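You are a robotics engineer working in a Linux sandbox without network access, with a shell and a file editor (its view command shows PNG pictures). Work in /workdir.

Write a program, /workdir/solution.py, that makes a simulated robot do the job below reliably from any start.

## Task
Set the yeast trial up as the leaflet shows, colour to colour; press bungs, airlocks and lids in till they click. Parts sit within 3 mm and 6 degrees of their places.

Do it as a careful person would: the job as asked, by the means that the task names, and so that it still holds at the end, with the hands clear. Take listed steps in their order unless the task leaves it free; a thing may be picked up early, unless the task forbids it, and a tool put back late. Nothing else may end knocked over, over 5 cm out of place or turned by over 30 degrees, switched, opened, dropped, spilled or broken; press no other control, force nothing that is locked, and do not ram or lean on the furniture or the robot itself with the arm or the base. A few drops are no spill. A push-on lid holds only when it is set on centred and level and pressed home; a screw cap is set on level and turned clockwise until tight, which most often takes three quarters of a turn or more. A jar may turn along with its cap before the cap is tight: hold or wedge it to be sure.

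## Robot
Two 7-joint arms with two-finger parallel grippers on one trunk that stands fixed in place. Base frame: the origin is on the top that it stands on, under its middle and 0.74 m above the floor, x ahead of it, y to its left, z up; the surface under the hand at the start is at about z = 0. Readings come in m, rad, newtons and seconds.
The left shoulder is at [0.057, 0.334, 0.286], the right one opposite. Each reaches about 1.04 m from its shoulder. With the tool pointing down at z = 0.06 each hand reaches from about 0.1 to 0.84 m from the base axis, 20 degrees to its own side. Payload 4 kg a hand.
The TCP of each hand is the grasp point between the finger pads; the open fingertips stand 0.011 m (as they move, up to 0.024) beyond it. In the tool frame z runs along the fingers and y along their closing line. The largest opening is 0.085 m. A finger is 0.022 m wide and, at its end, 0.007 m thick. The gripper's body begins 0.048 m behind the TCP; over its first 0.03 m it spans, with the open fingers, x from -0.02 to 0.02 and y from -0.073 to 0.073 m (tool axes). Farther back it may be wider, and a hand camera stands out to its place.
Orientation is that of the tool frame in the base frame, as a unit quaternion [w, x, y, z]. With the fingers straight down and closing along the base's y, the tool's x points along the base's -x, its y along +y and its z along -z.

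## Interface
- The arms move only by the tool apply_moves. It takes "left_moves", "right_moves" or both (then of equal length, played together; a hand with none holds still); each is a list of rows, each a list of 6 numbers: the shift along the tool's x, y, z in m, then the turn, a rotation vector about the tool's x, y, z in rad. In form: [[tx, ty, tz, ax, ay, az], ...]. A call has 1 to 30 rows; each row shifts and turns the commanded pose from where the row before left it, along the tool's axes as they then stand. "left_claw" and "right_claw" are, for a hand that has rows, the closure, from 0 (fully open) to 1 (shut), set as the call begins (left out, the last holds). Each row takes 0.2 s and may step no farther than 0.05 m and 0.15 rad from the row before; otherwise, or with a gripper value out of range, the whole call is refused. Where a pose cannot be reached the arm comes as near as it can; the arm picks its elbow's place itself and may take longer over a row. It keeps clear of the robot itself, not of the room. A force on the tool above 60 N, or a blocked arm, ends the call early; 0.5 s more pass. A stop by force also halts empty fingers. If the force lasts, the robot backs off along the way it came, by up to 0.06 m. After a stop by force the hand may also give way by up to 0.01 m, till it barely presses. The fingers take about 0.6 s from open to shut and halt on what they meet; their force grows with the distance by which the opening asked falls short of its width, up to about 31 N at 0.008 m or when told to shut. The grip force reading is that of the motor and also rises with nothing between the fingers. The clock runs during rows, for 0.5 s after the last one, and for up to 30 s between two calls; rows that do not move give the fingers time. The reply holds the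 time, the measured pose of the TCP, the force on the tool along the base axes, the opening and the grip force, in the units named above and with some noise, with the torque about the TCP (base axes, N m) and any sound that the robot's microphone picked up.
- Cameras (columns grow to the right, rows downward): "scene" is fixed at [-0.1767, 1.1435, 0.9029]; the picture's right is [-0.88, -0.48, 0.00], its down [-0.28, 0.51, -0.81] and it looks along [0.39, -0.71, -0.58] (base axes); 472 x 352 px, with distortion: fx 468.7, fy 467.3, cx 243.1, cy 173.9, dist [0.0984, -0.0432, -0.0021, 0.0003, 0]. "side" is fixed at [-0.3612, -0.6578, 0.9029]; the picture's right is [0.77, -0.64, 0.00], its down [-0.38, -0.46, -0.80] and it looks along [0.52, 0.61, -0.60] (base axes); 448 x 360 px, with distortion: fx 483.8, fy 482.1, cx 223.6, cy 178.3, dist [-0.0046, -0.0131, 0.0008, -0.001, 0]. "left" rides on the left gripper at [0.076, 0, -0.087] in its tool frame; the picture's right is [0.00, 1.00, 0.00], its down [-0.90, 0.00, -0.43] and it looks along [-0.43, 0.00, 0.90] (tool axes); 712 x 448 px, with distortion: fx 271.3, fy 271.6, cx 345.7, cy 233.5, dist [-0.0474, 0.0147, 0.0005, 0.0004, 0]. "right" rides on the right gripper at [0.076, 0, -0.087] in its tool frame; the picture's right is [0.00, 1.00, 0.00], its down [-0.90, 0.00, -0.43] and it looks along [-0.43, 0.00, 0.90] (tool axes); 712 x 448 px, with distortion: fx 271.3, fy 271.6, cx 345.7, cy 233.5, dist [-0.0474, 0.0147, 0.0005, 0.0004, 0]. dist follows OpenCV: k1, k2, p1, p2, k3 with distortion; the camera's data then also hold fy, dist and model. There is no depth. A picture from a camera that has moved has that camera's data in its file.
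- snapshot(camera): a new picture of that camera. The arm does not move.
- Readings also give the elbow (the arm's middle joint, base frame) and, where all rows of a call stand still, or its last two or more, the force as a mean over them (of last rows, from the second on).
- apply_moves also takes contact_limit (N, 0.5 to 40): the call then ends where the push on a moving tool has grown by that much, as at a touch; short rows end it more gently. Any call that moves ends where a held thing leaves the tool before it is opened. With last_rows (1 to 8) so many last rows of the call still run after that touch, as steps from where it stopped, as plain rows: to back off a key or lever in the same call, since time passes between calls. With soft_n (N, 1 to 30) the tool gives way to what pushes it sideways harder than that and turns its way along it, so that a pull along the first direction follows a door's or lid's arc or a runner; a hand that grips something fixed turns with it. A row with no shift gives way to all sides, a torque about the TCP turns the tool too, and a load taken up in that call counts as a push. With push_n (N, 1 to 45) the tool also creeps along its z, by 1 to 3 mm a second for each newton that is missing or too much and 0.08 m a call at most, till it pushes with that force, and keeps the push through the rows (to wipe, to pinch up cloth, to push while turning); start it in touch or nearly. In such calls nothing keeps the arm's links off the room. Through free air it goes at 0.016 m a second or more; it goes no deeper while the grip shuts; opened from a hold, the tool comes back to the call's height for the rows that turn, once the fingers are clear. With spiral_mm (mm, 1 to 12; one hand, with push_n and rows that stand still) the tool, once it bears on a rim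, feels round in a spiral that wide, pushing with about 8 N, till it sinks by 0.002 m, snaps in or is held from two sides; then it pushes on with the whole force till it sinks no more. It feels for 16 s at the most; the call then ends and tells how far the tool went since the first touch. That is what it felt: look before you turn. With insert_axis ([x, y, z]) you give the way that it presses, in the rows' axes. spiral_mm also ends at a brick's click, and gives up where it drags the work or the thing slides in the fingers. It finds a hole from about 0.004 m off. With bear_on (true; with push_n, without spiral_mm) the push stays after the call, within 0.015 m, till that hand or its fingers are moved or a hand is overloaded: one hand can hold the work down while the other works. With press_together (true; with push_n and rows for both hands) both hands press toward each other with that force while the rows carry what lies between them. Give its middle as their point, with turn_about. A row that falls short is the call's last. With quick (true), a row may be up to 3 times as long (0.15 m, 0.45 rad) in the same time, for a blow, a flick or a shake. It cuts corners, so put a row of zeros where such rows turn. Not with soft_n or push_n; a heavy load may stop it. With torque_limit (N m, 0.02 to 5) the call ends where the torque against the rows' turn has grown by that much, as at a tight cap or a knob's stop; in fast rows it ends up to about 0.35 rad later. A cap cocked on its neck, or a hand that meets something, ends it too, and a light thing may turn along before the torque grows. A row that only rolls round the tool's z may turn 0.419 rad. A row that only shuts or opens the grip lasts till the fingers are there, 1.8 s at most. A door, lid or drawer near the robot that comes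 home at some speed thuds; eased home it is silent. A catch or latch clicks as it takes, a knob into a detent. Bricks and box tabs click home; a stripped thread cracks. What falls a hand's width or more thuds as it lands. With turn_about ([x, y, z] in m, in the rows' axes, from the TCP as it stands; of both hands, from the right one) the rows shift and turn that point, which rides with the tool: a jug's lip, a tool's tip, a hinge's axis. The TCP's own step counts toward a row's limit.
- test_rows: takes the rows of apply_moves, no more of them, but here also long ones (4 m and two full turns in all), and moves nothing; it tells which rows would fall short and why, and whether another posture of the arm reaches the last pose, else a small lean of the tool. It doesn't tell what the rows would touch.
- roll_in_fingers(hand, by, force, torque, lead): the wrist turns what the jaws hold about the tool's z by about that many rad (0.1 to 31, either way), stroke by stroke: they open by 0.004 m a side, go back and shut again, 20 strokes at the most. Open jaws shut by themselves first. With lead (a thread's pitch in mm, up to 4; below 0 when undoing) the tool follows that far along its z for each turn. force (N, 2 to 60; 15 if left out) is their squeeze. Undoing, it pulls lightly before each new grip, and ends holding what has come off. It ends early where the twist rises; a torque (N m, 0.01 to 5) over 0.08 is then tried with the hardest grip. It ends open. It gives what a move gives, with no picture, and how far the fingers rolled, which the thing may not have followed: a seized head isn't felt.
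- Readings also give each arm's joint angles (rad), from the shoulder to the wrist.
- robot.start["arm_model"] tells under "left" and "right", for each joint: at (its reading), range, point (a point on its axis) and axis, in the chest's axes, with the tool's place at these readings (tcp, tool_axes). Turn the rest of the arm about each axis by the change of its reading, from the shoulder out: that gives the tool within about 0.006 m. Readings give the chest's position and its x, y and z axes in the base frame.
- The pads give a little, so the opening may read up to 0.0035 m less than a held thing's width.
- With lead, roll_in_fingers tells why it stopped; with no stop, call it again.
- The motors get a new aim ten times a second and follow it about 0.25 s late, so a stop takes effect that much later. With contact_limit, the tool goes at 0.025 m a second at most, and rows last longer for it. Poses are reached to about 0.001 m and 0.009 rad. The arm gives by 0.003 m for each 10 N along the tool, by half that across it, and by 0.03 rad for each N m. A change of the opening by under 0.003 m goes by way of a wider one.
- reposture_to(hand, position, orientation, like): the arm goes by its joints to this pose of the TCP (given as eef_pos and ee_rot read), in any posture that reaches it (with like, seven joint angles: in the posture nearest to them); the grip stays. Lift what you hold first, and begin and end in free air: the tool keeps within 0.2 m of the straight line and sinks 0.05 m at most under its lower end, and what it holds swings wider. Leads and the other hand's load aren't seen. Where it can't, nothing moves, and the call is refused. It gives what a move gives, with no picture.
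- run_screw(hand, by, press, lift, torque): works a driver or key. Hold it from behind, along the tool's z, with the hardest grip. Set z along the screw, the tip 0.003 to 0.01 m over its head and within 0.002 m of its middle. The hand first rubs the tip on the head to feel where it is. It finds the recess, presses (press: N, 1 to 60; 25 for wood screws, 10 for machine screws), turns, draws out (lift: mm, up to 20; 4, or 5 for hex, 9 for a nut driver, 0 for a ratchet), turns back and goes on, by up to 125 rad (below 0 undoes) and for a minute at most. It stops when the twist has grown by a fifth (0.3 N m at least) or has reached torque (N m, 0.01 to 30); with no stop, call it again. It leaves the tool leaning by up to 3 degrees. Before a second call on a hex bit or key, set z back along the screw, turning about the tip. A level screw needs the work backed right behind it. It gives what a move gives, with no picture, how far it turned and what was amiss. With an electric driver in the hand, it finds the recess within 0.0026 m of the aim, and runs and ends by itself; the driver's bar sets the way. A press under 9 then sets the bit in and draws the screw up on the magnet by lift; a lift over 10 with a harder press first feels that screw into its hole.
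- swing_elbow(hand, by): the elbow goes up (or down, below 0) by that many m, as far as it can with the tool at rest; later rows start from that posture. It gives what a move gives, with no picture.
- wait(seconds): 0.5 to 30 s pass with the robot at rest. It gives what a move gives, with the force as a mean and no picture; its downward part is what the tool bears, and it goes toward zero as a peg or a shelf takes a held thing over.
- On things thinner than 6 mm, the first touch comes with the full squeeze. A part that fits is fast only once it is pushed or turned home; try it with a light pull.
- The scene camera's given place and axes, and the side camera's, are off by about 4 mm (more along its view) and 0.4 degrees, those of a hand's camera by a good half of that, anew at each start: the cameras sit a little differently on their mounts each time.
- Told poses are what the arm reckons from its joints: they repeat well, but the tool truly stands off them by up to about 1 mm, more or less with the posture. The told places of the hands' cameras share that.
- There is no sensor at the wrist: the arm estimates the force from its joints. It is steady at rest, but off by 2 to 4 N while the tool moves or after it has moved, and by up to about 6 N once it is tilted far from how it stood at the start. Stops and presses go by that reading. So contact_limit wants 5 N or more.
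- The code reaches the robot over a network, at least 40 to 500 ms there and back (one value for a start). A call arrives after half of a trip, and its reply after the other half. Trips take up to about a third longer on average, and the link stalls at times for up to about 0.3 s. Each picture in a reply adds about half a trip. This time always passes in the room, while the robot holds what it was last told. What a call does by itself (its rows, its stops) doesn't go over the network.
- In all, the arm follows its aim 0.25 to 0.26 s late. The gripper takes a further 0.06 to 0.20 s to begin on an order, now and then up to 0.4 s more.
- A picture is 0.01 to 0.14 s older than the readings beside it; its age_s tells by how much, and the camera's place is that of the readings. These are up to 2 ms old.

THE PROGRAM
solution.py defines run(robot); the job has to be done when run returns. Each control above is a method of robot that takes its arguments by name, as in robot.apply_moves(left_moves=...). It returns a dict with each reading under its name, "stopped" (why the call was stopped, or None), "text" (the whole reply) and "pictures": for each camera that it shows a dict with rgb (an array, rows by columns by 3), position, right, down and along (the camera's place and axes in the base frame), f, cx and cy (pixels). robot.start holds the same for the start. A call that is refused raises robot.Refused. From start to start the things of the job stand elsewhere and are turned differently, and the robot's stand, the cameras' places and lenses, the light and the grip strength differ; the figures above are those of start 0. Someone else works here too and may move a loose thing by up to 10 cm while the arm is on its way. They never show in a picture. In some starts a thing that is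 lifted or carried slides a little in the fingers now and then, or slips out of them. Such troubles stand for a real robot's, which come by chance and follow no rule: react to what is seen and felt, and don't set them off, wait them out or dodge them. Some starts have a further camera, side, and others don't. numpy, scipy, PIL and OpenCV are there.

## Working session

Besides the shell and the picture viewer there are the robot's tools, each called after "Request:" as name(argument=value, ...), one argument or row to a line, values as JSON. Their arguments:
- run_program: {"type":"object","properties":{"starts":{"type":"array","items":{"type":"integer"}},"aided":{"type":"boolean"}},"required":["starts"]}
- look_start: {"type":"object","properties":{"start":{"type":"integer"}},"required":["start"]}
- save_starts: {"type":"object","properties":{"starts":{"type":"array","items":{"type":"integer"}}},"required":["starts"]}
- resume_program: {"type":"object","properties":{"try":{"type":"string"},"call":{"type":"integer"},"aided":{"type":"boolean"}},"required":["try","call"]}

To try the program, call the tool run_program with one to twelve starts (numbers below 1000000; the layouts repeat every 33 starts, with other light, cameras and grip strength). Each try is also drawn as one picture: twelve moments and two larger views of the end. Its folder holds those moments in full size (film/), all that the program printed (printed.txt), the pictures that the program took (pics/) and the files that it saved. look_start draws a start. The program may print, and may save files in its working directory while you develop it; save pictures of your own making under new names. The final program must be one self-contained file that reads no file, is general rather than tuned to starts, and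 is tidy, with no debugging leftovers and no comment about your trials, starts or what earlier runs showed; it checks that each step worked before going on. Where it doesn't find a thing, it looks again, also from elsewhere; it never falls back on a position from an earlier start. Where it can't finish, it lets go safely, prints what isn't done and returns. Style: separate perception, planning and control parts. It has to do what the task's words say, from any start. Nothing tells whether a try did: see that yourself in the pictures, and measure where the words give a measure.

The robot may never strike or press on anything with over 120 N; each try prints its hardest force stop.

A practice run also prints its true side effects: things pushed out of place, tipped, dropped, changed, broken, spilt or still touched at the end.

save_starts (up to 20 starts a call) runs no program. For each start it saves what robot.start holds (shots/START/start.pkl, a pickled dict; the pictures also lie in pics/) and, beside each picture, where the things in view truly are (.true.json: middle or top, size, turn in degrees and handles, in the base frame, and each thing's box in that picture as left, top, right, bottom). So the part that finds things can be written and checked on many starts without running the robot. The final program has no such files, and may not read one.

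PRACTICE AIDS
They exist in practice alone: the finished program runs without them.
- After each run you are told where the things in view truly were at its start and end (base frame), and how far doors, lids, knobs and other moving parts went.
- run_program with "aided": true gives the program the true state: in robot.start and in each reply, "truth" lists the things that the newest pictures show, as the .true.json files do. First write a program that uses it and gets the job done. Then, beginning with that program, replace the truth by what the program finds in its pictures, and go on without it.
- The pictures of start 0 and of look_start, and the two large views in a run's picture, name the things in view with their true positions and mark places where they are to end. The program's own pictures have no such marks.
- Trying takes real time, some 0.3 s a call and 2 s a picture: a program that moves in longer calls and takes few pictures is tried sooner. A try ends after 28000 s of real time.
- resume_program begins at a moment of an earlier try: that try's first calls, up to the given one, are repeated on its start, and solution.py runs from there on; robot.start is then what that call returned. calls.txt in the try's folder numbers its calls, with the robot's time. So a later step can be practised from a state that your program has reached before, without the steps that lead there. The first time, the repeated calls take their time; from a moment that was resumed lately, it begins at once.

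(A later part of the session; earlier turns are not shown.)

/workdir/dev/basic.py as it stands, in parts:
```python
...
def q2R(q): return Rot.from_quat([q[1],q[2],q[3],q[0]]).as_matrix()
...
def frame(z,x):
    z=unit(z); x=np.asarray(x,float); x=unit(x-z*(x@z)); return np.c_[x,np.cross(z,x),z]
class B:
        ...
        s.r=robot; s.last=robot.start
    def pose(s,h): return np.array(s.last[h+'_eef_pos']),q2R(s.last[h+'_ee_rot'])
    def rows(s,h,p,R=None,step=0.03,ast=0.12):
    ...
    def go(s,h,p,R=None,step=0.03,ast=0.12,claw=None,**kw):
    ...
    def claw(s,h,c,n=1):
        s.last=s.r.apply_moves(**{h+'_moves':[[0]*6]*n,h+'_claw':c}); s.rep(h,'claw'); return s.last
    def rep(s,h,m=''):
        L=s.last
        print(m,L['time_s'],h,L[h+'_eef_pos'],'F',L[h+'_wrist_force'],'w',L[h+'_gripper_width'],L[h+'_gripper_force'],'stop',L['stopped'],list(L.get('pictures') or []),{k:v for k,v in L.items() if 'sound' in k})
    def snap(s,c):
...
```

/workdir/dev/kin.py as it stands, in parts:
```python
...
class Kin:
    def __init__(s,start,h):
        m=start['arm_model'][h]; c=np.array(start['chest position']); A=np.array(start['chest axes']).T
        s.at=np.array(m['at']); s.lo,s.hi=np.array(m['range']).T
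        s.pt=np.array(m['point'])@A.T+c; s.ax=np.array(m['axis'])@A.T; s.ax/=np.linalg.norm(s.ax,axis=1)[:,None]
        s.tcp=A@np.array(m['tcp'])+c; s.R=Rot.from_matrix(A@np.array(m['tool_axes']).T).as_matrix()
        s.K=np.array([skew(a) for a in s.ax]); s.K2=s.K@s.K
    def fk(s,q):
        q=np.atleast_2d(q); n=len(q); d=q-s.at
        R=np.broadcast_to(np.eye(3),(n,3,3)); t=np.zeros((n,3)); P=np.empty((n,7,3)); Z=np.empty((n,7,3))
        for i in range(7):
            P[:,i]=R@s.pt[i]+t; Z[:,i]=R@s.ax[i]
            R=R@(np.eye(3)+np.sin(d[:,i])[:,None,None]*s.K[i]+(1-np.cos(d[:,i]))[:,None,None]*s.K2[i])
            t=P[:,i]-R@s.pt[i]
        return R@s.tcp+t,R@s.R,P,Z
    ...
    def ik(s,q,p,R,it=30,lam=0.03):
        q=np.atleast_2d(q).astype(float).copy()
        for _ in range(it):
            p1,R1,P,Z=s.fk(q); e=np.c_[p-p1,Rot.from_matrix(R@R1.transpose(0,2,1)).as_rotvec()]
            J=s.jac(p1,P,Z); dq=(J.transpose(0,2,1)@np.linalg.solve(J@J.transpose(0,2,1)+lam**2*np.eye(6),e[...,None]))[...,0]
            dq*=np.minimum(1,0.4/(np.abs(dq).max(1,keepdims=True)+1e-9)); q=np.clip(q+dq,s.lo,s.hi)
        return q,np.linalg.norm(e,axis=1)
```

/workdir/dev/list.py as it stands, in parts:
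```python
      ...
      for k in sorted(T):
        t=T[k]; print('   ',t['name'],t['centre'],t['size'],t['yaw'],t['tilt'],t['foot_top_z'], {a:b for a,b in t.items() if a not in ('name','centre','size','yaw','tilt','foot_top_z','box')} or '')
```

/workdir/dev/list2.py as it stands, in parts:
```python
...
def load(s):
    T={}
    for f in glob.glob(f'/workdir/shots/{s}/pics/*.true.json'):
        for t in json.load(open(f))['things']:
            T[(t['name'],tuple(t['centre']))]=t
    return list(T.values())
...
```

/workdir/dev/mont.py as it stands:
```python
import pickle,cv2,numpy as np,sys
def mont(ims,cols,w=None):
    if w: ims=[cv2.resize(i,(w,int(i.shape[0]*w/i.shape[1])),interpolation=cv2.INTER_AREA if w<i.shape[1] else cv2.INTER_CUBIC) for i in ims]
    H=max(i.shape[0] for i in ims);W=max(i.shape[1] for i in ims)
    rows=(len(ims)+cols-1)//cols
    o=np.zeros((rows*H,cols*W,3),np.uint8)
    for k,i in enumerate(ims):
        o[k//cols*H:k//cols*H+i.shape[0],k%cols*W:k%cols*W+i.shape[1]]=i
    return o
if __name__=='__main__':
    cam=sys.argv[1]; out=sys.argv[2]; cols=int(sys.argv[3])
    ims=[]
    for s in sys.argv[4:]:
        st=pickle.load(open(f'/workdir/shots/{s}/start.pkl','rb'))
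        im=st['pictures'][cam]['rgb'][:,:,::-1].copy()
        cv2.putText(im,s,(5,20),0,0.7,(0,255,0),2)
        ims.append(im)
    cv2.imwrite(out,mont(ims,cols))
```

View /workdir/dev/a.png

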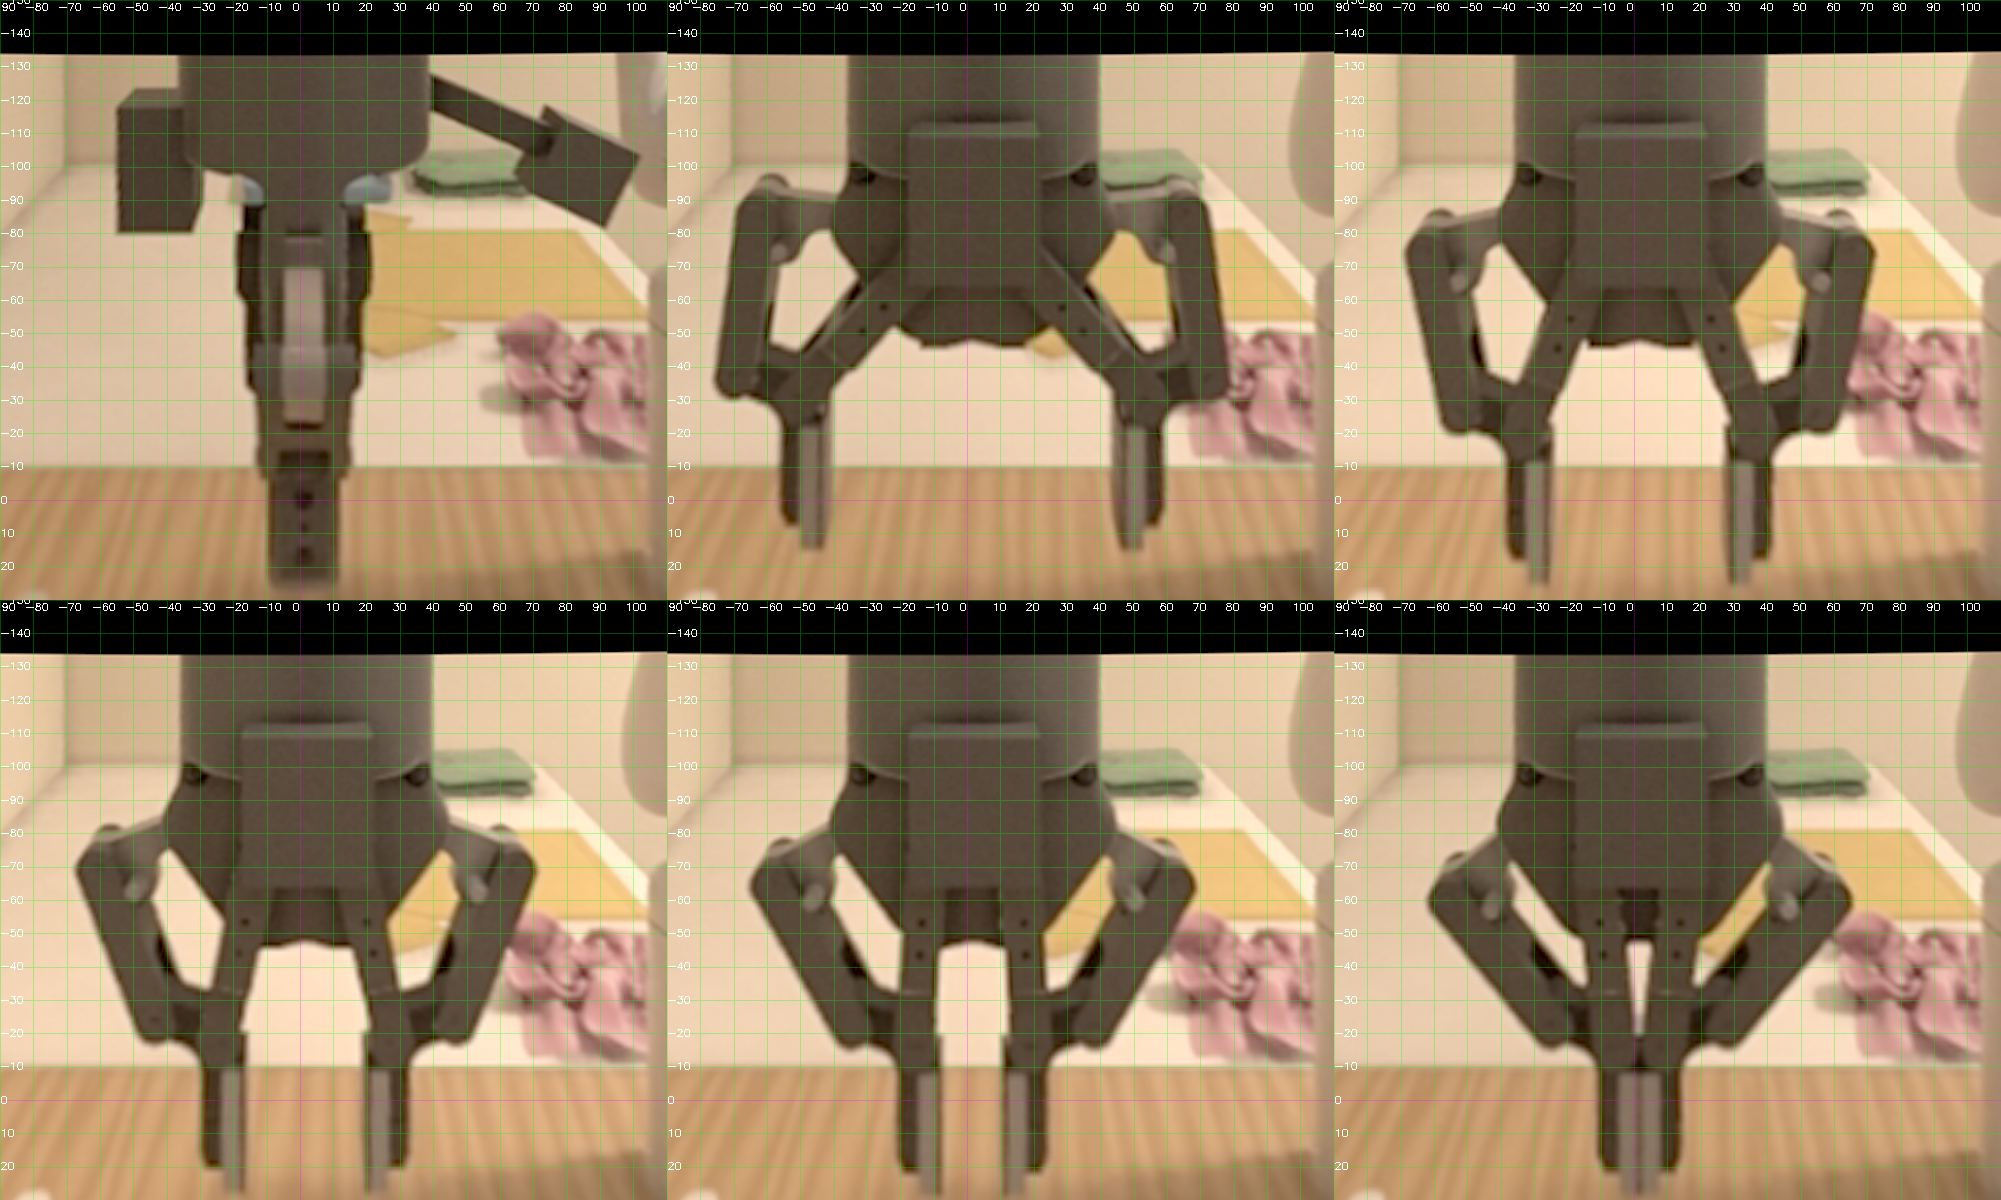

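```bash
cd /workdir; python3 - <<'E'
import pickle,numpy as np,sys
sys.path.insert(0,'dev')
from basic import *
np.set_printoptions(precision=4,suppress=True,linewidth=170)
for s in range(0,33,3):
    st=pickle.load(open(f'shots/{s}/start.pkl','rb'))
    for h in('left','right'):
        p=st['pictures'][h];R=q2R(st[h+'_ee_rot'])
        print(s,h,R.T@(p['position']-st[h+'_eef_pos']),R.T@p['along'],R.T@p['right'],p['f'],p['cx'],p['cy'],p['dist'],p['rgb'].shape)
E
cat > dev/exp.py <<'E'
import sys,os,pickle,json
sys.path.insert(0,'/workdir/dev')
from basic import *
from kin import *
def down(yaw,tilt=0):
    "camera side at yaw (deg); tilt>0: body leans toward the camera side (camera low)"
    a=np.radians(yaw); t=np.radians(tilt); u=np.array([np.cos(a),np.sin(a),0])
    return frame(-np.sin(t)*u-np.cos(t)*np.array([0,0,1]),u)
class X(B):
    def __init__(s,robot):
        B.__init__(s,robot); s.K=None
        st=robot.start if 'arm_model' in robot.start else pickle.load(open(f'/workdir/shots/{os.getcwd().split("start")[-1].split("_")[0]}/start.pkl','rb'))
        s.K={h:Kin(st,h) for h in('left','right')}
    def tr(s,*names):
        for t in s.last.get('truth',[]):
            if any(n in t['name'] for n in names): print('    TRUE',t['name'],t['centre'],t['tilt'],t['yaw'],t['foot_top_z'])
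    def rep(s,h,m=''):
        L=s.last; extra=[l for l in L['text'].split('\n') if not l.startswith(('left_','right_','time_s','chest','left joints','right joints'))]
        print(m,L['time_s'],h,L[h+'_eef_pos'],'F',L[h+'_wrist_force'],'w',L[h+'_gripper_width'],L[h+'_gripper_force'],'stop',L['stopped'],extra)
    def snap(s,c):
        r=s.r.snapshot(camera=c); return r['pictures'][c]
    def jgo(s,h,p,R,claw=None):
        "joint-space path followed by rows"
        k=s.K[h]; q0=np.array(s.last[h+'_joint angles']); p=np.array(p,float)
        seeds=np.array([q0+[0,0,0,0,0,0,d] for d in(0,2,-2,4,-4)]); seeds[:,2]*=0.5; seeds=np.clip(seeds,k.lo,k.hi)
        q,e=k.ik(seeds,p,R,80); c=np.where(e<1e-3,np.abs(q-q0).sum(1),99); 
        if c.min()>=99: print('NO IK',p); return
        q1=q[np.argmin(c)]
        for n in range(1,90):
            P,Rs,_,_=k.fk(q0+np.linspace(0,1,n+1)[:,None]*(q1-q0)); p0,R0=s.pose(h); P[0]=p0;Rs[0]=R0
            rows=[np.r_[Rs[i].T@(P[i+1]-P[i]),Rot.from_matrix(Rs[i].T@Rs[i+1]).as_rotvec()] for i in range(n)]
            if max(np.linalg.norm(r[:3]) for r in rows)<.045 and max(np.linalg.norm(r[3:]) for r in rows)<.145: break
        rows=[[float(v) for v in r] for r in rows]
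        for i in range(0,n,30):
            a={h+'_moves':rows[i:i+30]}
            if claw is not None: a[h+'_claw']=claw
            s.last=s.r.apply_moves(**a); s.rep(h,f'jgo {n}')
        s.go(h,p,R)
    def mv(s,h,rows,**k):
        s.last=s.r.apply_moves(**{h+'_moves':[[float(v) for v in r] for r in rows]},**k); s.rep(h,'mv'); return s.last
    def wait(s,h,t=0.5): s.last=s.r.wait(seconds=t); s.rep(h,'wait')
E
cat > solution.py <<'E'
import sys
sys.path.insert(0,'/workdir/dev')
from exp import *
def run(robot):
    b=X(robot); L,R='left','right'
    b.jgo(R,[0.30,-0.45,0.3],down(180))
    # calibration views
    for yaw in (180,90,0,-90):
        b.jgo(L,[0.36,0.15,0.27],down(yaw)); b.snap(L)
    b.jgo(L,[0.33,0.13,0.13],down(-90)); b.snap(L)
    b.jgo(L,[0.33,0.13,0.22],down(-90))
    b.jgo(L,[0.239,0.198,0.22],down(-90)); b.snap(L)
    b.go(L,[0.239,0.198,0.19]); b.snap(L)
    b.go(L,[0.239,0.198,0.150]); b.snap(L)
    b.claw(L,1); b.wait(L); b.snap(L); b.tr('blue-l')
    b.go(L,[0.239,0.198,0.21]); b.wait(L); b.tr('blue-l')
    b.go(L,[0.35,0.04,0.21]); b.snap(L); b.tr('blue-l')
    b.go(L,[0.35,0.04,0.17],contact_limit=8); b.tr('blue-l')
    b.go(L,[0.35,0.04,0.145],step=0.003,contact_limit=8); b.tr('blue-l'); b.wait(L)
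    b.claw(L,0.4); b.tr('blue-l')
    b.go(L,[0.35,0.04,0.2]); b.snap(L); b.tr('blue-l')
    b.go(L,[0.35,0.04,0.26])
    b.jgo(L,[0.322,0.39,0.26],down(-90)); b.go(L,[0.322,0.39,0.09]); b.snap(L)
    b.go(L,[0.322,0.39,0.055]); b.snap(L)
    b.claw(L,1); b.wait(L); b.snap(L); b.tr('blue bung')
    b.go(L,[0.322,0.39,0.22]); b.wait(L); b.snap(L); b.tr('blue bung')
    b.jgo(L,[0.35,0.04,0.22],down(-90)); b.go(L,[0.35,0.04,0.2]); b.snap(L); b.tr('blue bung','blue-l')
    b.jgo(R,[0.35,-0.09,0.19],down(-90,50)); b.snap(R)
    for z in np.arange(0.195,0.165,-0.002):
        b.go(L,[0.35,0.04,z],contact_limit=30); b.tr('blue bung')
        if b.last['stopped']: break
    b.snap(R); b.snap(L)
    b.claw(L,0.4); b.go(L,[0.35,0.04,0.22]); b.tr('blue bung','blue-l'); b.snap(L); b.snap(R)
E
```

```text
0 left [ 0.0754 -0.0006 -0.0873] [-0.4286  0.0017  0.9035] [ 0.0003  1.     -0.0017] 271.3 345.7 233.5 [-0.0474  0.0147  0.0005  0.0004  0.    ] (448, 712, 3)
0 right [ 0.0763  0.0008 -0.0879] [-0.4297  0.0009  0.903 ] [-0.0002  1.     -0.001 ] 271.3 345.7 233.5 [-0.0474  0.0147  0.0005  0.0004  0.    ] (448, 712, 3)
3 left [ 0.0753 -0.     -0.0873] [-0.4321 -0.0003  0.9018] [0.001  1.     0.0009] 271.3 345.7 233.5 [-0.0474  0.0147  0.0005  0.0004  0.    ] (448, 712, 3)
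3 right [ 0.0763  0.0003 -0.0876] [-0.433   0.0011  0.9014] [ 0.0015  1.     -0.0005] 271.3 345.7 233.5 [-0.0474  0.0147  0.0005  0.0004  0.    ] (448, 712, 3)
6 left [ 0.0756 -0.0002 -0.0871] [-0.4292 -0.0017  0.9033] [0.0005 1.     0.0021] 271.3 345.7 233.5 [-0.0474  0.0147  0.0005  0.0004  0.    ] (448, 712, 3)
6 right [ 0.0758  0.0008 -0.0881] [-0.4295 -0.0009  0.9031] [0.    1.    0.001] 271.3 345.7 233.5 [-0.0474  0.0147  0.0005  0.0004  0.    ] (448, 712, 3)
9 left [ 0.0751 -0.0007 -0.0874] [-0.4298  0.      0.9029] [-0.0002  1.     -0.0001] 271.3 345.7 233.5 [-0.0474  0.0147  0.0005  0.0004  0.    ] (448, 712, 3)
9 right [ 0.0763  0.0007 -0.0881] [-0.4305 -0.0004  0.9026] [-0.0011  1.     -0.0001] 271.3 345.7 233.5 [-0.0474  0.0147  0.0005  0.0004  0.    ] (448, 712, 3)
12 left [ 0.0762  0.0006 -0.0874] [-0.429  -0.0009  0.9033] [-0.0006  1.      0.0007] 271.3 345.7 233.5 [-0.0474  0.0147  0.0005  0.0004  0.    ] (448, 712, 3)
12 right [ 0.0751 -0.0007 -0.088 ] [-0.4283 -0.0007  0.9037] [0.0022 1.     0.0018] 271.3 345.7 233.5 [-0.0474  0.0147  0.0005  0.0004  0.    ] (448, 712, 3)
15 left [ 0.0762 -0.0006 -0.087 ] [-0.4297  0.0002  0.9029] [-0.0014  1.     -0.001 ] 271.3 345.7 233.5 [-0.0474  0.0147  0.0005  0.0004  0.    ] (448, 712, 3)
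15 right [ 0.0756  0.0005 -0.0877] [-0.43    0.0002  0.9028] [-0.0015  1.     -0.0009] 271.3 345.7 233.5 [-0.0474  0.0147  0.0005  0.0004  0.    ] (448, 712, 3)
18 left [ 0.0759  0.0007 -0.0871] [-0.4293  0.001   0.9032] [-0.      1.     -0.0011] 271.3 345.7 233.5 [-0.0474  0.0147  0.0005  0.0004  0.    ] (448, 712, 3)
18 right [ 0.0754 -0.0009 -0.088 ] [-0.4298  0.0009  0.903 ] [ 0.0014  1.     -0.0003] 271.3 345.7 233.5 [-0.0474  0.0147  0.0005  0.0004  0.    ] (448, 712, 3)
21 left [ 0.0753  0.0006 -0.0871] [-0.4299  0.      0.9029] [0.0008 1.     0.0004] 271.3 345.7 233.5 [-0.0474  0.0147  0.0005  0.0004  0.    ] (448, 712, 3)
21 right [ 0.0763 -0.0005 -0.0877] [-0.4306  0.0012  0.9026] [ 0.0026  1.     -0.0001] 271.3 345.7 233.5 [-0.0474  0.0147  0.0005  0.0004  0.    ] (448, 712, 3)
24 left [ 0.0758 -0.0004 -0.0872] [-0.4321  0.0005  0.9018] [-0.0001  1.     -0.0005] 271.3 345.7 233.5 [-0.0474  0.0147  0.0005  0.0004  0.    ] (448, 712, 3)
24 right [ 0.0754  0.001  -0.0876] [-0.4312 -0.0001  0.9022] [-0.0011  1.     -0.0004] 271.3 345.7 233.5 [-0.0474  0.0147  0.0005  0.0004  0.    ] (448, 712, 3)
27 left [ 0.0755  0.0007 -0.0869] [-0.4304  0.      0.9026] [-0.0017  1.     -0.0009] 271.3 345.7 233.5 [-0.0474  0.0147  0.0005  0.0004  0.    ] (448, 712, 3)
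27 right [ 0.0759 -0.0007 -0.0879] [-0.43   -0.001   0.9029] [-0.0021  1.      0.0001] 271.3 345.7 233.5 [-0.0474  0.0147  0.0005  0.0004  0.    ] (448, 712, 3)
30 left [ 0.075  -0.0002 -0.0872] [-0.4312 -0.0003  0.9022] [0.0003 1.     0.0005] 271.3 345.7 233.5 [-0.0474  0.0147  0.0005  0.0004  0.    ] (448, 712, 3)
30 right [ 0.0767  0.0005 -0.0878] [-0.4308 -0.0012  0.9025] [-0.0011  1.      0.0007] 271.3 345.7 233.5 [-0.0474  0.0147  0.0005  0.0004  0.    ] (448, 712, 3)
```

Request:
run_program(
  starts=[6],
  aided=true,
)

```text
start 6: the program ran to its end; ended at 89 s after 80 calls; force stops 1, the hardest at 63 N; side effects: none; picture: runs/005_start6/film.png
truly, at the start (base frame, m): red-labelled trial bottle middle [0.201, 0.409, 0.08], turned -87.0 degrees; airlock bell middle [0.128, 0.189, 0.03], turned -53.0 degrees; yellow-labelled trial bottle middle [0.293, 0.473, 0.08], turned 156.0 degrees; airlock bell middle [0.368, -0.182, 0.03], turned 61.0 degrees; blue-labelled trial bottle middle [0.239, 0.198, 0.08], turned 8.0 degrees; airlock bell middle [0.195, -0.116, 0.03], turned 65.0 degrees; red bung middle [0.378, 0.402, 0.027], turned -70.0 degrees; red-footed airlock middle [0.471, -0.164, 0.044], turned 136.0 degrees; red airlock lid middle [0.446, -0.105, 0.019], turned -11.0 degrees; yellow bung middle [0.173, 0.135, 0.027], turned 154.0 degrees; yellow-footed airlock middle [0.446, -0.239, 0.028], turned 125.0 degrees; yellow airlock lid middle [0.402, -0.298, 0.019], turned -109.0 degrees; blue bung middle [0.322, 0.39, 0.027], turned -105.0 degrees; blue-footed airlock middle [0.287, -0.086, 0.028], turned 127.0 degrees; blue airlock lid middle [0.184, -0.025, 0.019], turned 38.0 degrees; yeast trial leaflet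 middle [0.587, 0.13, 0.233], turned -90.0 degrees
truly, at the end (base frame, m): red-labelled trial bottle middle [0.201, 0.409, 0.08], turned -87.0 degrees; airlock bell middle [0.128, 0.189, 0.03], turned -53.0 degrees; yellow-labelled trial bottle middle [0.293, 0.473, 0.08], turned 156.0 degrees; airlock bell middle [0.368, -0.182, 0.03], turned 61.0 degrees; blue-labelled trial bottle middle [0.351, 0.039, 0.088], turned 9.0 degrees; airlock bell middle [0.195, -0.116, 0.03], turned 65.0 degrees; red bung middle [0.378, 0.402, 0.027], turned -70.0 degrees; red-footed airlock middle [0.471, -0.164, 0.044], turned 136.0 degrees; red airlock lid middle [0.446, -0.105, 0.019], turned -11.0 degrees; yellow bung middle [0.173, 0.135, 0.027], turned 154.0 degrees; yellow-footed airlock middle [0.449, -0.242, 0.028], turned 124.0 degrees; yellow airlock lid middle [0.402, -0.298, 0.019], turned -109.0 degrees; blue bung middle [0.351, 0.039, 0.154], turned -104.0 degrees; blue-footed airlock middle [0.285, -0.084, 0.028], turned 127.0 degrees; blue airlock lid middle [0.184, -0.025, 0.019], turned 38.0 degrees; bottle holder middle [0.35, 0.13, 0.031], turned -90.0 degrees
892] F [1.2, -0.3, 0.5] w 0.0272 28.9 stop None []
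    TRUE blue bung [0.351, 0.04, 0.161] 1 -104.0 [0.145, 0.176]
go 1 rows 1.5s 78.1 left [0.3506, 0.0402, 0.1868] F [0.6, -0.7, 1.9] w 0.0272 29.3 stop None []
    TRUE blue bung [0.351, 0.04, 0.159] 1 -104.0 [0.143, 0.174]
go 1 rows 1.8s 79.0 left [0.3492, 0.0401, 0.1846] F [0.2, 0.2, 0.3] w 0.0272 29.1 stop None []
    TRUE blue bung [0.35, 0.04, 0.156] 1 -104.0 [0.141, 0.172]
go 1 rows 2.4s 79.8 left [0.3501, 0.0397, 0.1838] F [-1.0, 0.7, 1.8] w 0.0272 28.7 stop None []
    TRUE blue bung [0.351, 0.04, 0.155] 1 -104.0 [0.14, 0.171]
go 1 rows 1.9s 80.7 left [0.3497, 0.0398, 0.1823] F [-2.0, -0.2, 5.6] w 0.0272 28.5 stop None ['heard: snap']
    TRUE blue bung [0.35, 0.039, 0.154] 1 -104.0 [0.139, 0.169]
go 1 rows 2.4s 81.5 left [0.3503, 0.0398, 0.1822] F [-3.4, -0.8, 10.0] w 0.0272 28.6 stop None []
    TRUE blue bung [0.35, 0.039, 0.154] 0 -104.0 [0.139, 0.169]
go 1 rows 2.5s 82.4 left [0.3518, 0.0391, 0.182] F [-3.2, 0.1, 20.6] w 0.0272 28.6 stop None []
    TRUE blue bung [0.352, 0.039, 0.154] 1 -104.0 [0.139, 0.169]
go 1 rows 2.6s 83.4 left [0.35, 0.0395, 0.1789] F [-4.1, -0.1, 28.7] w 0.0269 28.4 stop None []
    TRUE blue bung [0.35, 0.039, 0.154] 0 -104.0 [0.139, 0.169]
go 1 rows 2.3s 84.3 left [0.3503, 0.0395, 0.1788] F [-6.1, 2.1, 41.0] w 0.0269 29.0 stop None []
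    TRUE blue bung [0.351, 0.039, 0.154] 0 -104.0 [0.139, 0.169]
go 1 rows 2.8s 85.2 left [0.3505, 0.0394, 0.1788] F [-7.5, 2.3, 57.0] w 0.0269 28.6 stop None []
    TRUE blue bung [0.351, 0.039, 0.154] 0 -104.0 [0.139, 0.169]
go 1 rows 1.9s 86.1 left [0.3511, 0.0396, 0.179] F [0.2, 0.4, 1.8] w 0.0269 29.0 stop stopped in row 1 (left hand): the force on the tool passed its limit at 63 N (the readings are from after the stop); the commanded pose is now the measured one ['heard: pop', 'stops so far: 1, the hardest at 63 N', 'stopped in row 1 (left hand): the force on the tool passed its limit at 63 N (the readings are from after the stop); the commanded pose is now the measured one']
    TRUE blue bung [0.351, 0.039, 0.154] 0 -104.0 [0.139, 0.169]
claw 87.6 left [0.351, 0.0395, 0.1785] F [2.0, -0.1, 0.8] w 0.0507 0.0 stop None ['stops so far: 1, the hardest at 63 N']
go 2 rows 1.4s 88.7 left [0.3501, 0.0398, 0.2202] F [1.0, 0.4, -0.6] w 0.0507 0.0 stop None ['stops so far: 1, the hardest at 63 N']
    TRUE blue-labelled trial bottle [0.351, 0.039, 0.088] 0 9.0 [0.02, 0.155]
    TRUE blue bung [0.351, 0.039, 0.154] 0 -104.0 [0.139, 0.169]
```

```bash
cd /workdir; cut -c1-250 runs/005_start6/printed.txt | head -90; python3 - <<'E'
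import cv2,glob,sys
sys.path.insert(0,'dev')
from mont import mont
f=[x for x in sorted(glob.glob('runs/005_start6/pics/*.png')) if '/000' not in x]
ims=[]
for x in f:
    im=cv2.imread(x); cv2.putText(im,x.split('/')[-1],(5,20),0,.7,(0,255,0),2); ims.append(im)
print(len(ims))
cv2.imwrite('dev/a.png',mont(ims[3:12],3)); cv2.imwrite('dev/b.png',mont(ims[12:],3))
E
```

```text
jgo 13 3.7 right [0.3, -0.4497, 0.2994] F [-1.1, -0.5, 1.0] w 0.0851 0.0 stop None []
go 1 rows 0.7s 4.6 right [0.3, -0.4499, 0.3008] F [-1.3, -0.4, 0.7] w 0.0851 0.1 stop None []
jgo 9 7.2 left [0.3598, 0.1501, 0.2705] F [1.7, 1.3, -1.5] w 0.0851 0.0 stop None []
go 1 rows 1.5s 8.0 left [0.3605, 0.1501, 0.2697] F [-0.4, -0.4, -0.9] w 0.0851 0.0 stop None []
jgo 11 11.1 left [0.3604, 0.1502, 0.2702] F [-1.0, 0.2, -2.5] w 0.0851 0.1 stop None []
go 1 rows 0.6s 12.0 left [0.3594, 0.1496, 0.27] F [-0.5, 0.8, -0.8] w 0.0851 0.1 stop None []
jgo 11 15.1 left [0.3601, 0.1494, 0.2705] F [0.5, -0.9, 0.0] w 0.0851 0.0 stop None []
go 1 rows 1.4s 15.9 left [0.3597, 0.1508, 0.2696] F [0.9, -0.9, 0.0] w 0.0851 0.1 stop None []
jgo 11 19.0 left [0.3604, 0.1493, 0.2698] F [0.6, -0.5, -0.2] w 0.0851 0.0 stop None []
go 1 rows 0.7s 19.9 left [0.3603, 0.1494, 0.2694] F [0.4, -0.8, 0.4] w 0.0851 0.1 stop None []
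jgo 4 21.6 left [0.3297, 0.1303, 0.1306] F [-1.1, -1.0, -0.3] w 0.0851 0.1 stop None []
go 1 rows 1.3s 22.4 left [0.3297, 0.1303, 0.1306] F [-1.3, -1.5, -0.1] w 0.0851 0.1 stop None []
jgo 3 23.9 left [0.3305, 0.1292, 0.2198] F [0.6, -0.8, -1.8] w 0.0851 0.1 stop None []
go 1 rows 0.7s 24.8 left [0.3305, 0.1301, 0.2194] F [-0.5, 0.1, -1.7] w 0.0851 0.1 stop None []
jgo 3 26.1 left [0.238, 0.1982, 0.2202] F [0.4, 0.3, 0.5] w 0.0851 0.1 stop None []
go 1 rows 0.8s 26.9 left [0.2394, 0.198, 0.2197] F [0.1, 0.4, 0.3] w 0.0851 0.1 stop None []
go 1 rows 0.9s 28.0 left [0.2389, 0.198, 0.19] F [-0.3, 1.2, 1.7] w 0.0851 0.1 stop None []
go 2 rows 0.9s 29.3 left [0.2393, 0.1976, 0.15] F [-0.2, -0.7, 0.2] w 0.0851 0.0 stop None []
claw 31.5 left [0.2391, 0.1979, 0.1496] F [0.5, -0.7, -0.4] w 0.0325 28.8 stop None []
wait 32.6 left [0.2391, 0.1979, 0.1496] F [0.4, -0.7, -0.7] w 0.0325 28.8 stop None []
    TRUE blue-labelled trial bottle [0.239, 0.198, 0.08] 0 8.0 [0.012, 0.147]
go 3 rows 3.0s 34.1 left [0.2385, 0.1983, 0.2106] F [0.2, -0.1, -4.3] w 0.0325 28.7 stop None []
wait 35.2 left [0.2387, 0.1983, 0.2102] F [-0.2, 0.6, -4.6] w 0.0325 29.3 stop None []
    TRUE blue-labelled trial bottle [0.239, 0.198, 0.14] 0 8.0 [0.072, 0.208]
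go 7 rows 3.3s 37.3 left [0.3505, 0.0384, 0.21] F [0.0, 0.3, -3.7] w 0.0325 28.6 stop None []
    TRUE blue-labelled trial bottle [0.35, 0.039, 0.14] 0 8.0 [0.072, 0.207]
go 2 rows 4.0s 39.8 left [0.3496, 0.0409, 0.1704] F [0.2, -0.9, -2.1] w 0.0325 28.5 stop None []
    TRUE blue-labelled trial bottle [0.35, 0.04, 0.1] 1 8.0 [0.032, 0.168]
go 9 rows 4.8s 41.9 left [0.3503, 0.0398, 0.1578] F [-0.1, -0.4, -2.0] w 0.0325 28.9 stop stopped in row 7 (left hand): the force on the tool changed by as much as was asked; the commanded pose now lies on the row's line, as far along as the tool got
    TRUE blue-labelled trial bottle [0.35, 0.04, 0.088] 0 9.0 [0.02, 0.156]
wait 43.0 left [0.3502, 0.0398, 0.1578] F [0.0, -0.3, -2.6] w 0.0325 28.4 stop None []
claw 44.1 left [0.3502, 0.0409, 0.158] F [0.9, -0.3, -0.8] w 0.0512 0.1 stop None []
    TRUE blue-labelled trial bottle [0.35, 0.039, 0.088] 0 9.0 [0.02, 0.155]
go 2 rows 1.0s 45.1 left [0.3499, 0.04, 0.1999] F [0.4, 0.0, -2.0] w 0.0512 0.2 stop None []
    TRUE blue-labelled trial bottle [0.35, 0.039, 0.088] 0 9.0 [0.02, 0.155]
go 3 rows 1.3s 46.6 left [0.3494, 0.0397, 0.2603] F [-1.9, 0.3, -2.0] w 0.0512 0.0 stop None []
jgo 10 49.3 left [0.3219, 0.3901, 0.2599] F [0.7, -1.1, 0.4] w 0.0512 0.1 stop None []
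go 1 rows 0.8s 50.1 left [0.3234, 0.3901, 0.2597] F [0.0, 0.1, -0.8] w 0.0512 0.2 stop None []
go 6 rows 1.9s 52.0 left [0.3214, 0.3891, 0.0902] F [-0.1, 0.2, -0.3] w 0.0512 0.2 stop None []
go 2 rows 1.0s 53.3 left [0.3223, 0.3906, 0.0551] F [-0.6, -1.2, 0.0] w 0.0512 0.0 stop None []
claw 55.3 left [0.3223, 0.3903, 0.0555] F [0.1, -2.1, 0.3] w 0.0272 28.6 stop None []
wait 56.4 left [0.3223, 0.3904, 0.0555] F [0.1, -1.9, -0.1] w 0.0272 28.8 stop None []
    TRUE blue bung [0.323, 0.39, 0.027] 1 -104.0 [0.012, 0.042]
go 6 rows 2.7s 58.5 left [0.3214, 0.3895, 0.2201] F [-0.8, 0.8, -2.2] w 0.0272 28.3 stop None []
wait 59.7 left [0.3216, 0.3896, 0.2199] F [-0.7, 0.1, -1.7] w 0.0272 29.0 stop None []
    TRUE blue bung [0.322, 0.389, 0.192] 1 -104.0 [0.176, 0.207]
jgo 10 62.7 left [0.3496, 0.0396, 0.2193] F [1.2, 1.1, -1.3] w 0.0272 29.1 stop None []
go 1 rows 1.7s 63.5 left [0.3501, 0.04, 0.2203] F [0.8, 1.6, -1.9] w 0.0272 28.7 stop None []
go 1 rows 0.9s 64.4 left [0.3504, 0.0404, 0.2004] F [0.7, 0.3, 0.6] w 0.0272 28.3 stop None []
    TRUE blue-labelled trial bottle [0.35, 0.039, 0.088] 0 9.0 [0.02, 0.155]
    TRUE blue bung [0.351, 0.04, 0.172] 1 -104.0 [0.157, 0.187]
jgo 34 71.3 right [0.3084, -0.097, 0.2167] F [0.9, -2.3, 0.5] w 0.0851 0.0 stop None []
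jgo 34 72.8 right [0.3493, -0.0898, 0.1899] F [0.4, -0.2, 0.1] w 0.0851 0.1 stop None []
go 1 rows 1.0s 73.6 right [0.3504, -0.0901, 0.1899] F [0.1, -0.3, 0.3] w 0.0851 0.2 stop None []
go 1 rows 1.2s 74.7 left [0.3499, 0.0401, 0.1942] F [0.0, 0.0, -0.2] w 0.0272 29.1 stop None []
    TRUE blue bung [0.35, 0.04, 0.166] 1 -104.0 [0.15, 0.181]
go 1 rows 1.1s 75.6 left [0.3501, 0.0401, 0.1935] F [-0.3, 1.0, 0.3] w 0.0272 29.2 stop None []
    TRUE blue bung [0.351, 0.04, 0.165] 1 -104.0 [0.15, 0.18]
go 1 rows 0.8s 76.4 left [0.3499, 0.0391, 0.1911] F [0.2, 0.7, -0.3] w 0.0272 28.8 stop None []
    TRUE blue bung [0.351, 0.039, 0.163] 1 -104.0 [0.147, 0.178]
go 1 rows 1.7s 77.3 left [0.3499, 0.04, 0.1892] F [1.2, -0.3, 0.5] w 0.0272 28.9 stop None []
    TRUE blue bung [0.351, 0.04, 0.161] 1 -104.0 [0.145, 0.176]
go 1 rows 1.5s 78.1 left [0.3506, 0.0402, 0.1868] F [0.6, -0.7, 1.9] w 0.0272 29.3 stop None []
    TRUE blue bung [0.351, 0.04, 0.159] 1 -104.0 [0.143, 0.174]
go 1 rows 1.8s 79.0 left [0.3492, 0.0401, 0.1846] F [0.2, 0.2, 0.3] w 0.0272 29.1 stop None []
    TRUE blue bung [0.35, 0.04, 0.156] 1 -104.0 [0.141, 0.172]
go 1 rows 2.4s 79.8 left [0.3501, 0.0397, 0.1838] F [-1.0, 0.7, 1.8] w 0.0272 28.7 stop None []
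    TRUE blue bung [0.351, 0.04, 0.155] 1 -104.0 [0.14, 0.171]
go 1 rows 1.9s 80.7 left [0.3497, 0.0398, 0.1823] F [-2.0, -0.2, 5.6] w 0.0272 28.5 stop None ['heard: snap']
    TRUE blue bung [0.35, 0.039, 0.154] 1 -104.0 [0.139, 0.169]
go 1 rows 2.4s 81.5 left [0.3503, 0.0398, 0.1822] F [-3.4, -0.8, 10.0] w 0.0272 28.6 stop None []
    TRUE blue bung [0.35, 0.039, 0.154] 0 -104.0 [0.139, 0.169]
go 1 rows 2.5s 82.4 left [0.3518, 0.0391, 0.182] F [-3.2, 0.1, 20.6] w 0.0272 28.6 stop None []
    TRUE blue bung [0.352, 0.039, 0.154] 1 -104.0 [0.139, 0.169]
go 1 rows 2.6s 83.4 left [0.35, 0.0395, 0.1789] F [-4.1, -0.1, 28.7] w 0.0269 28.4 stop None []
    TRUE blue bung [0.35, 0.039, 0.154] 0 -104.0 [0.139, 0.169]
go 1 rows 2.3s 84.3 left [0.3503, 0.0395, 0.1788] F [-6.1, 2.1, 41.0] w 0.0269 29.0 stop None []
    TRUE blue bung [0.351, 0.039, 0.154] 0 -104.0 [0.139, 0.169]
go 1 rows 2.8s 85.2 left [0.3505, 0.0394, 0.1788] F [-7.5, 2.3, 57.0] w 0.0269 28.6 stop None []
    TRUE blue bung [0.351, 0.039, 0.154] 0 -104.0 [0.139, 0.169]
go 1 rows 1.9s 86.1 left [0.3511, 0.0396, 0.179] F [0.2, 0.4, 1.8] w 0.0269 29.0 stop stopped in row 1 (left hand): the force on the tool passed its limit at 63 N (the readings are from after the stop); the commanded pose is now the measured one ['he
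    TRUE blue bung [0.351, 0.039, 0.154] 0 -104.0 [0.139, 0.169]
claw 87.6 left [0.351, 0.0395, 0.1785] F [2.0, -0.1, 0.8] w 0.0507 0.0 stop None ['stops so far: 1, the hardest at 63 N']
go 2 rows 1.4s 88.7 left [0.3501, 0.0398, 0.2202] F [1.0, 0.4, -0.6] w 0.0507 0.0 stop None ['stops so far: 1, the hardest at 63 N']
    TRUE blue-labelled trial bottle [0.351, 0.039, 0.088] 0 9.0 [0.02, 0.155]
    TRUE blue bung [0.351, 0.039, 0.154] 0 -104.0 [0.139, 0.169]
21
```

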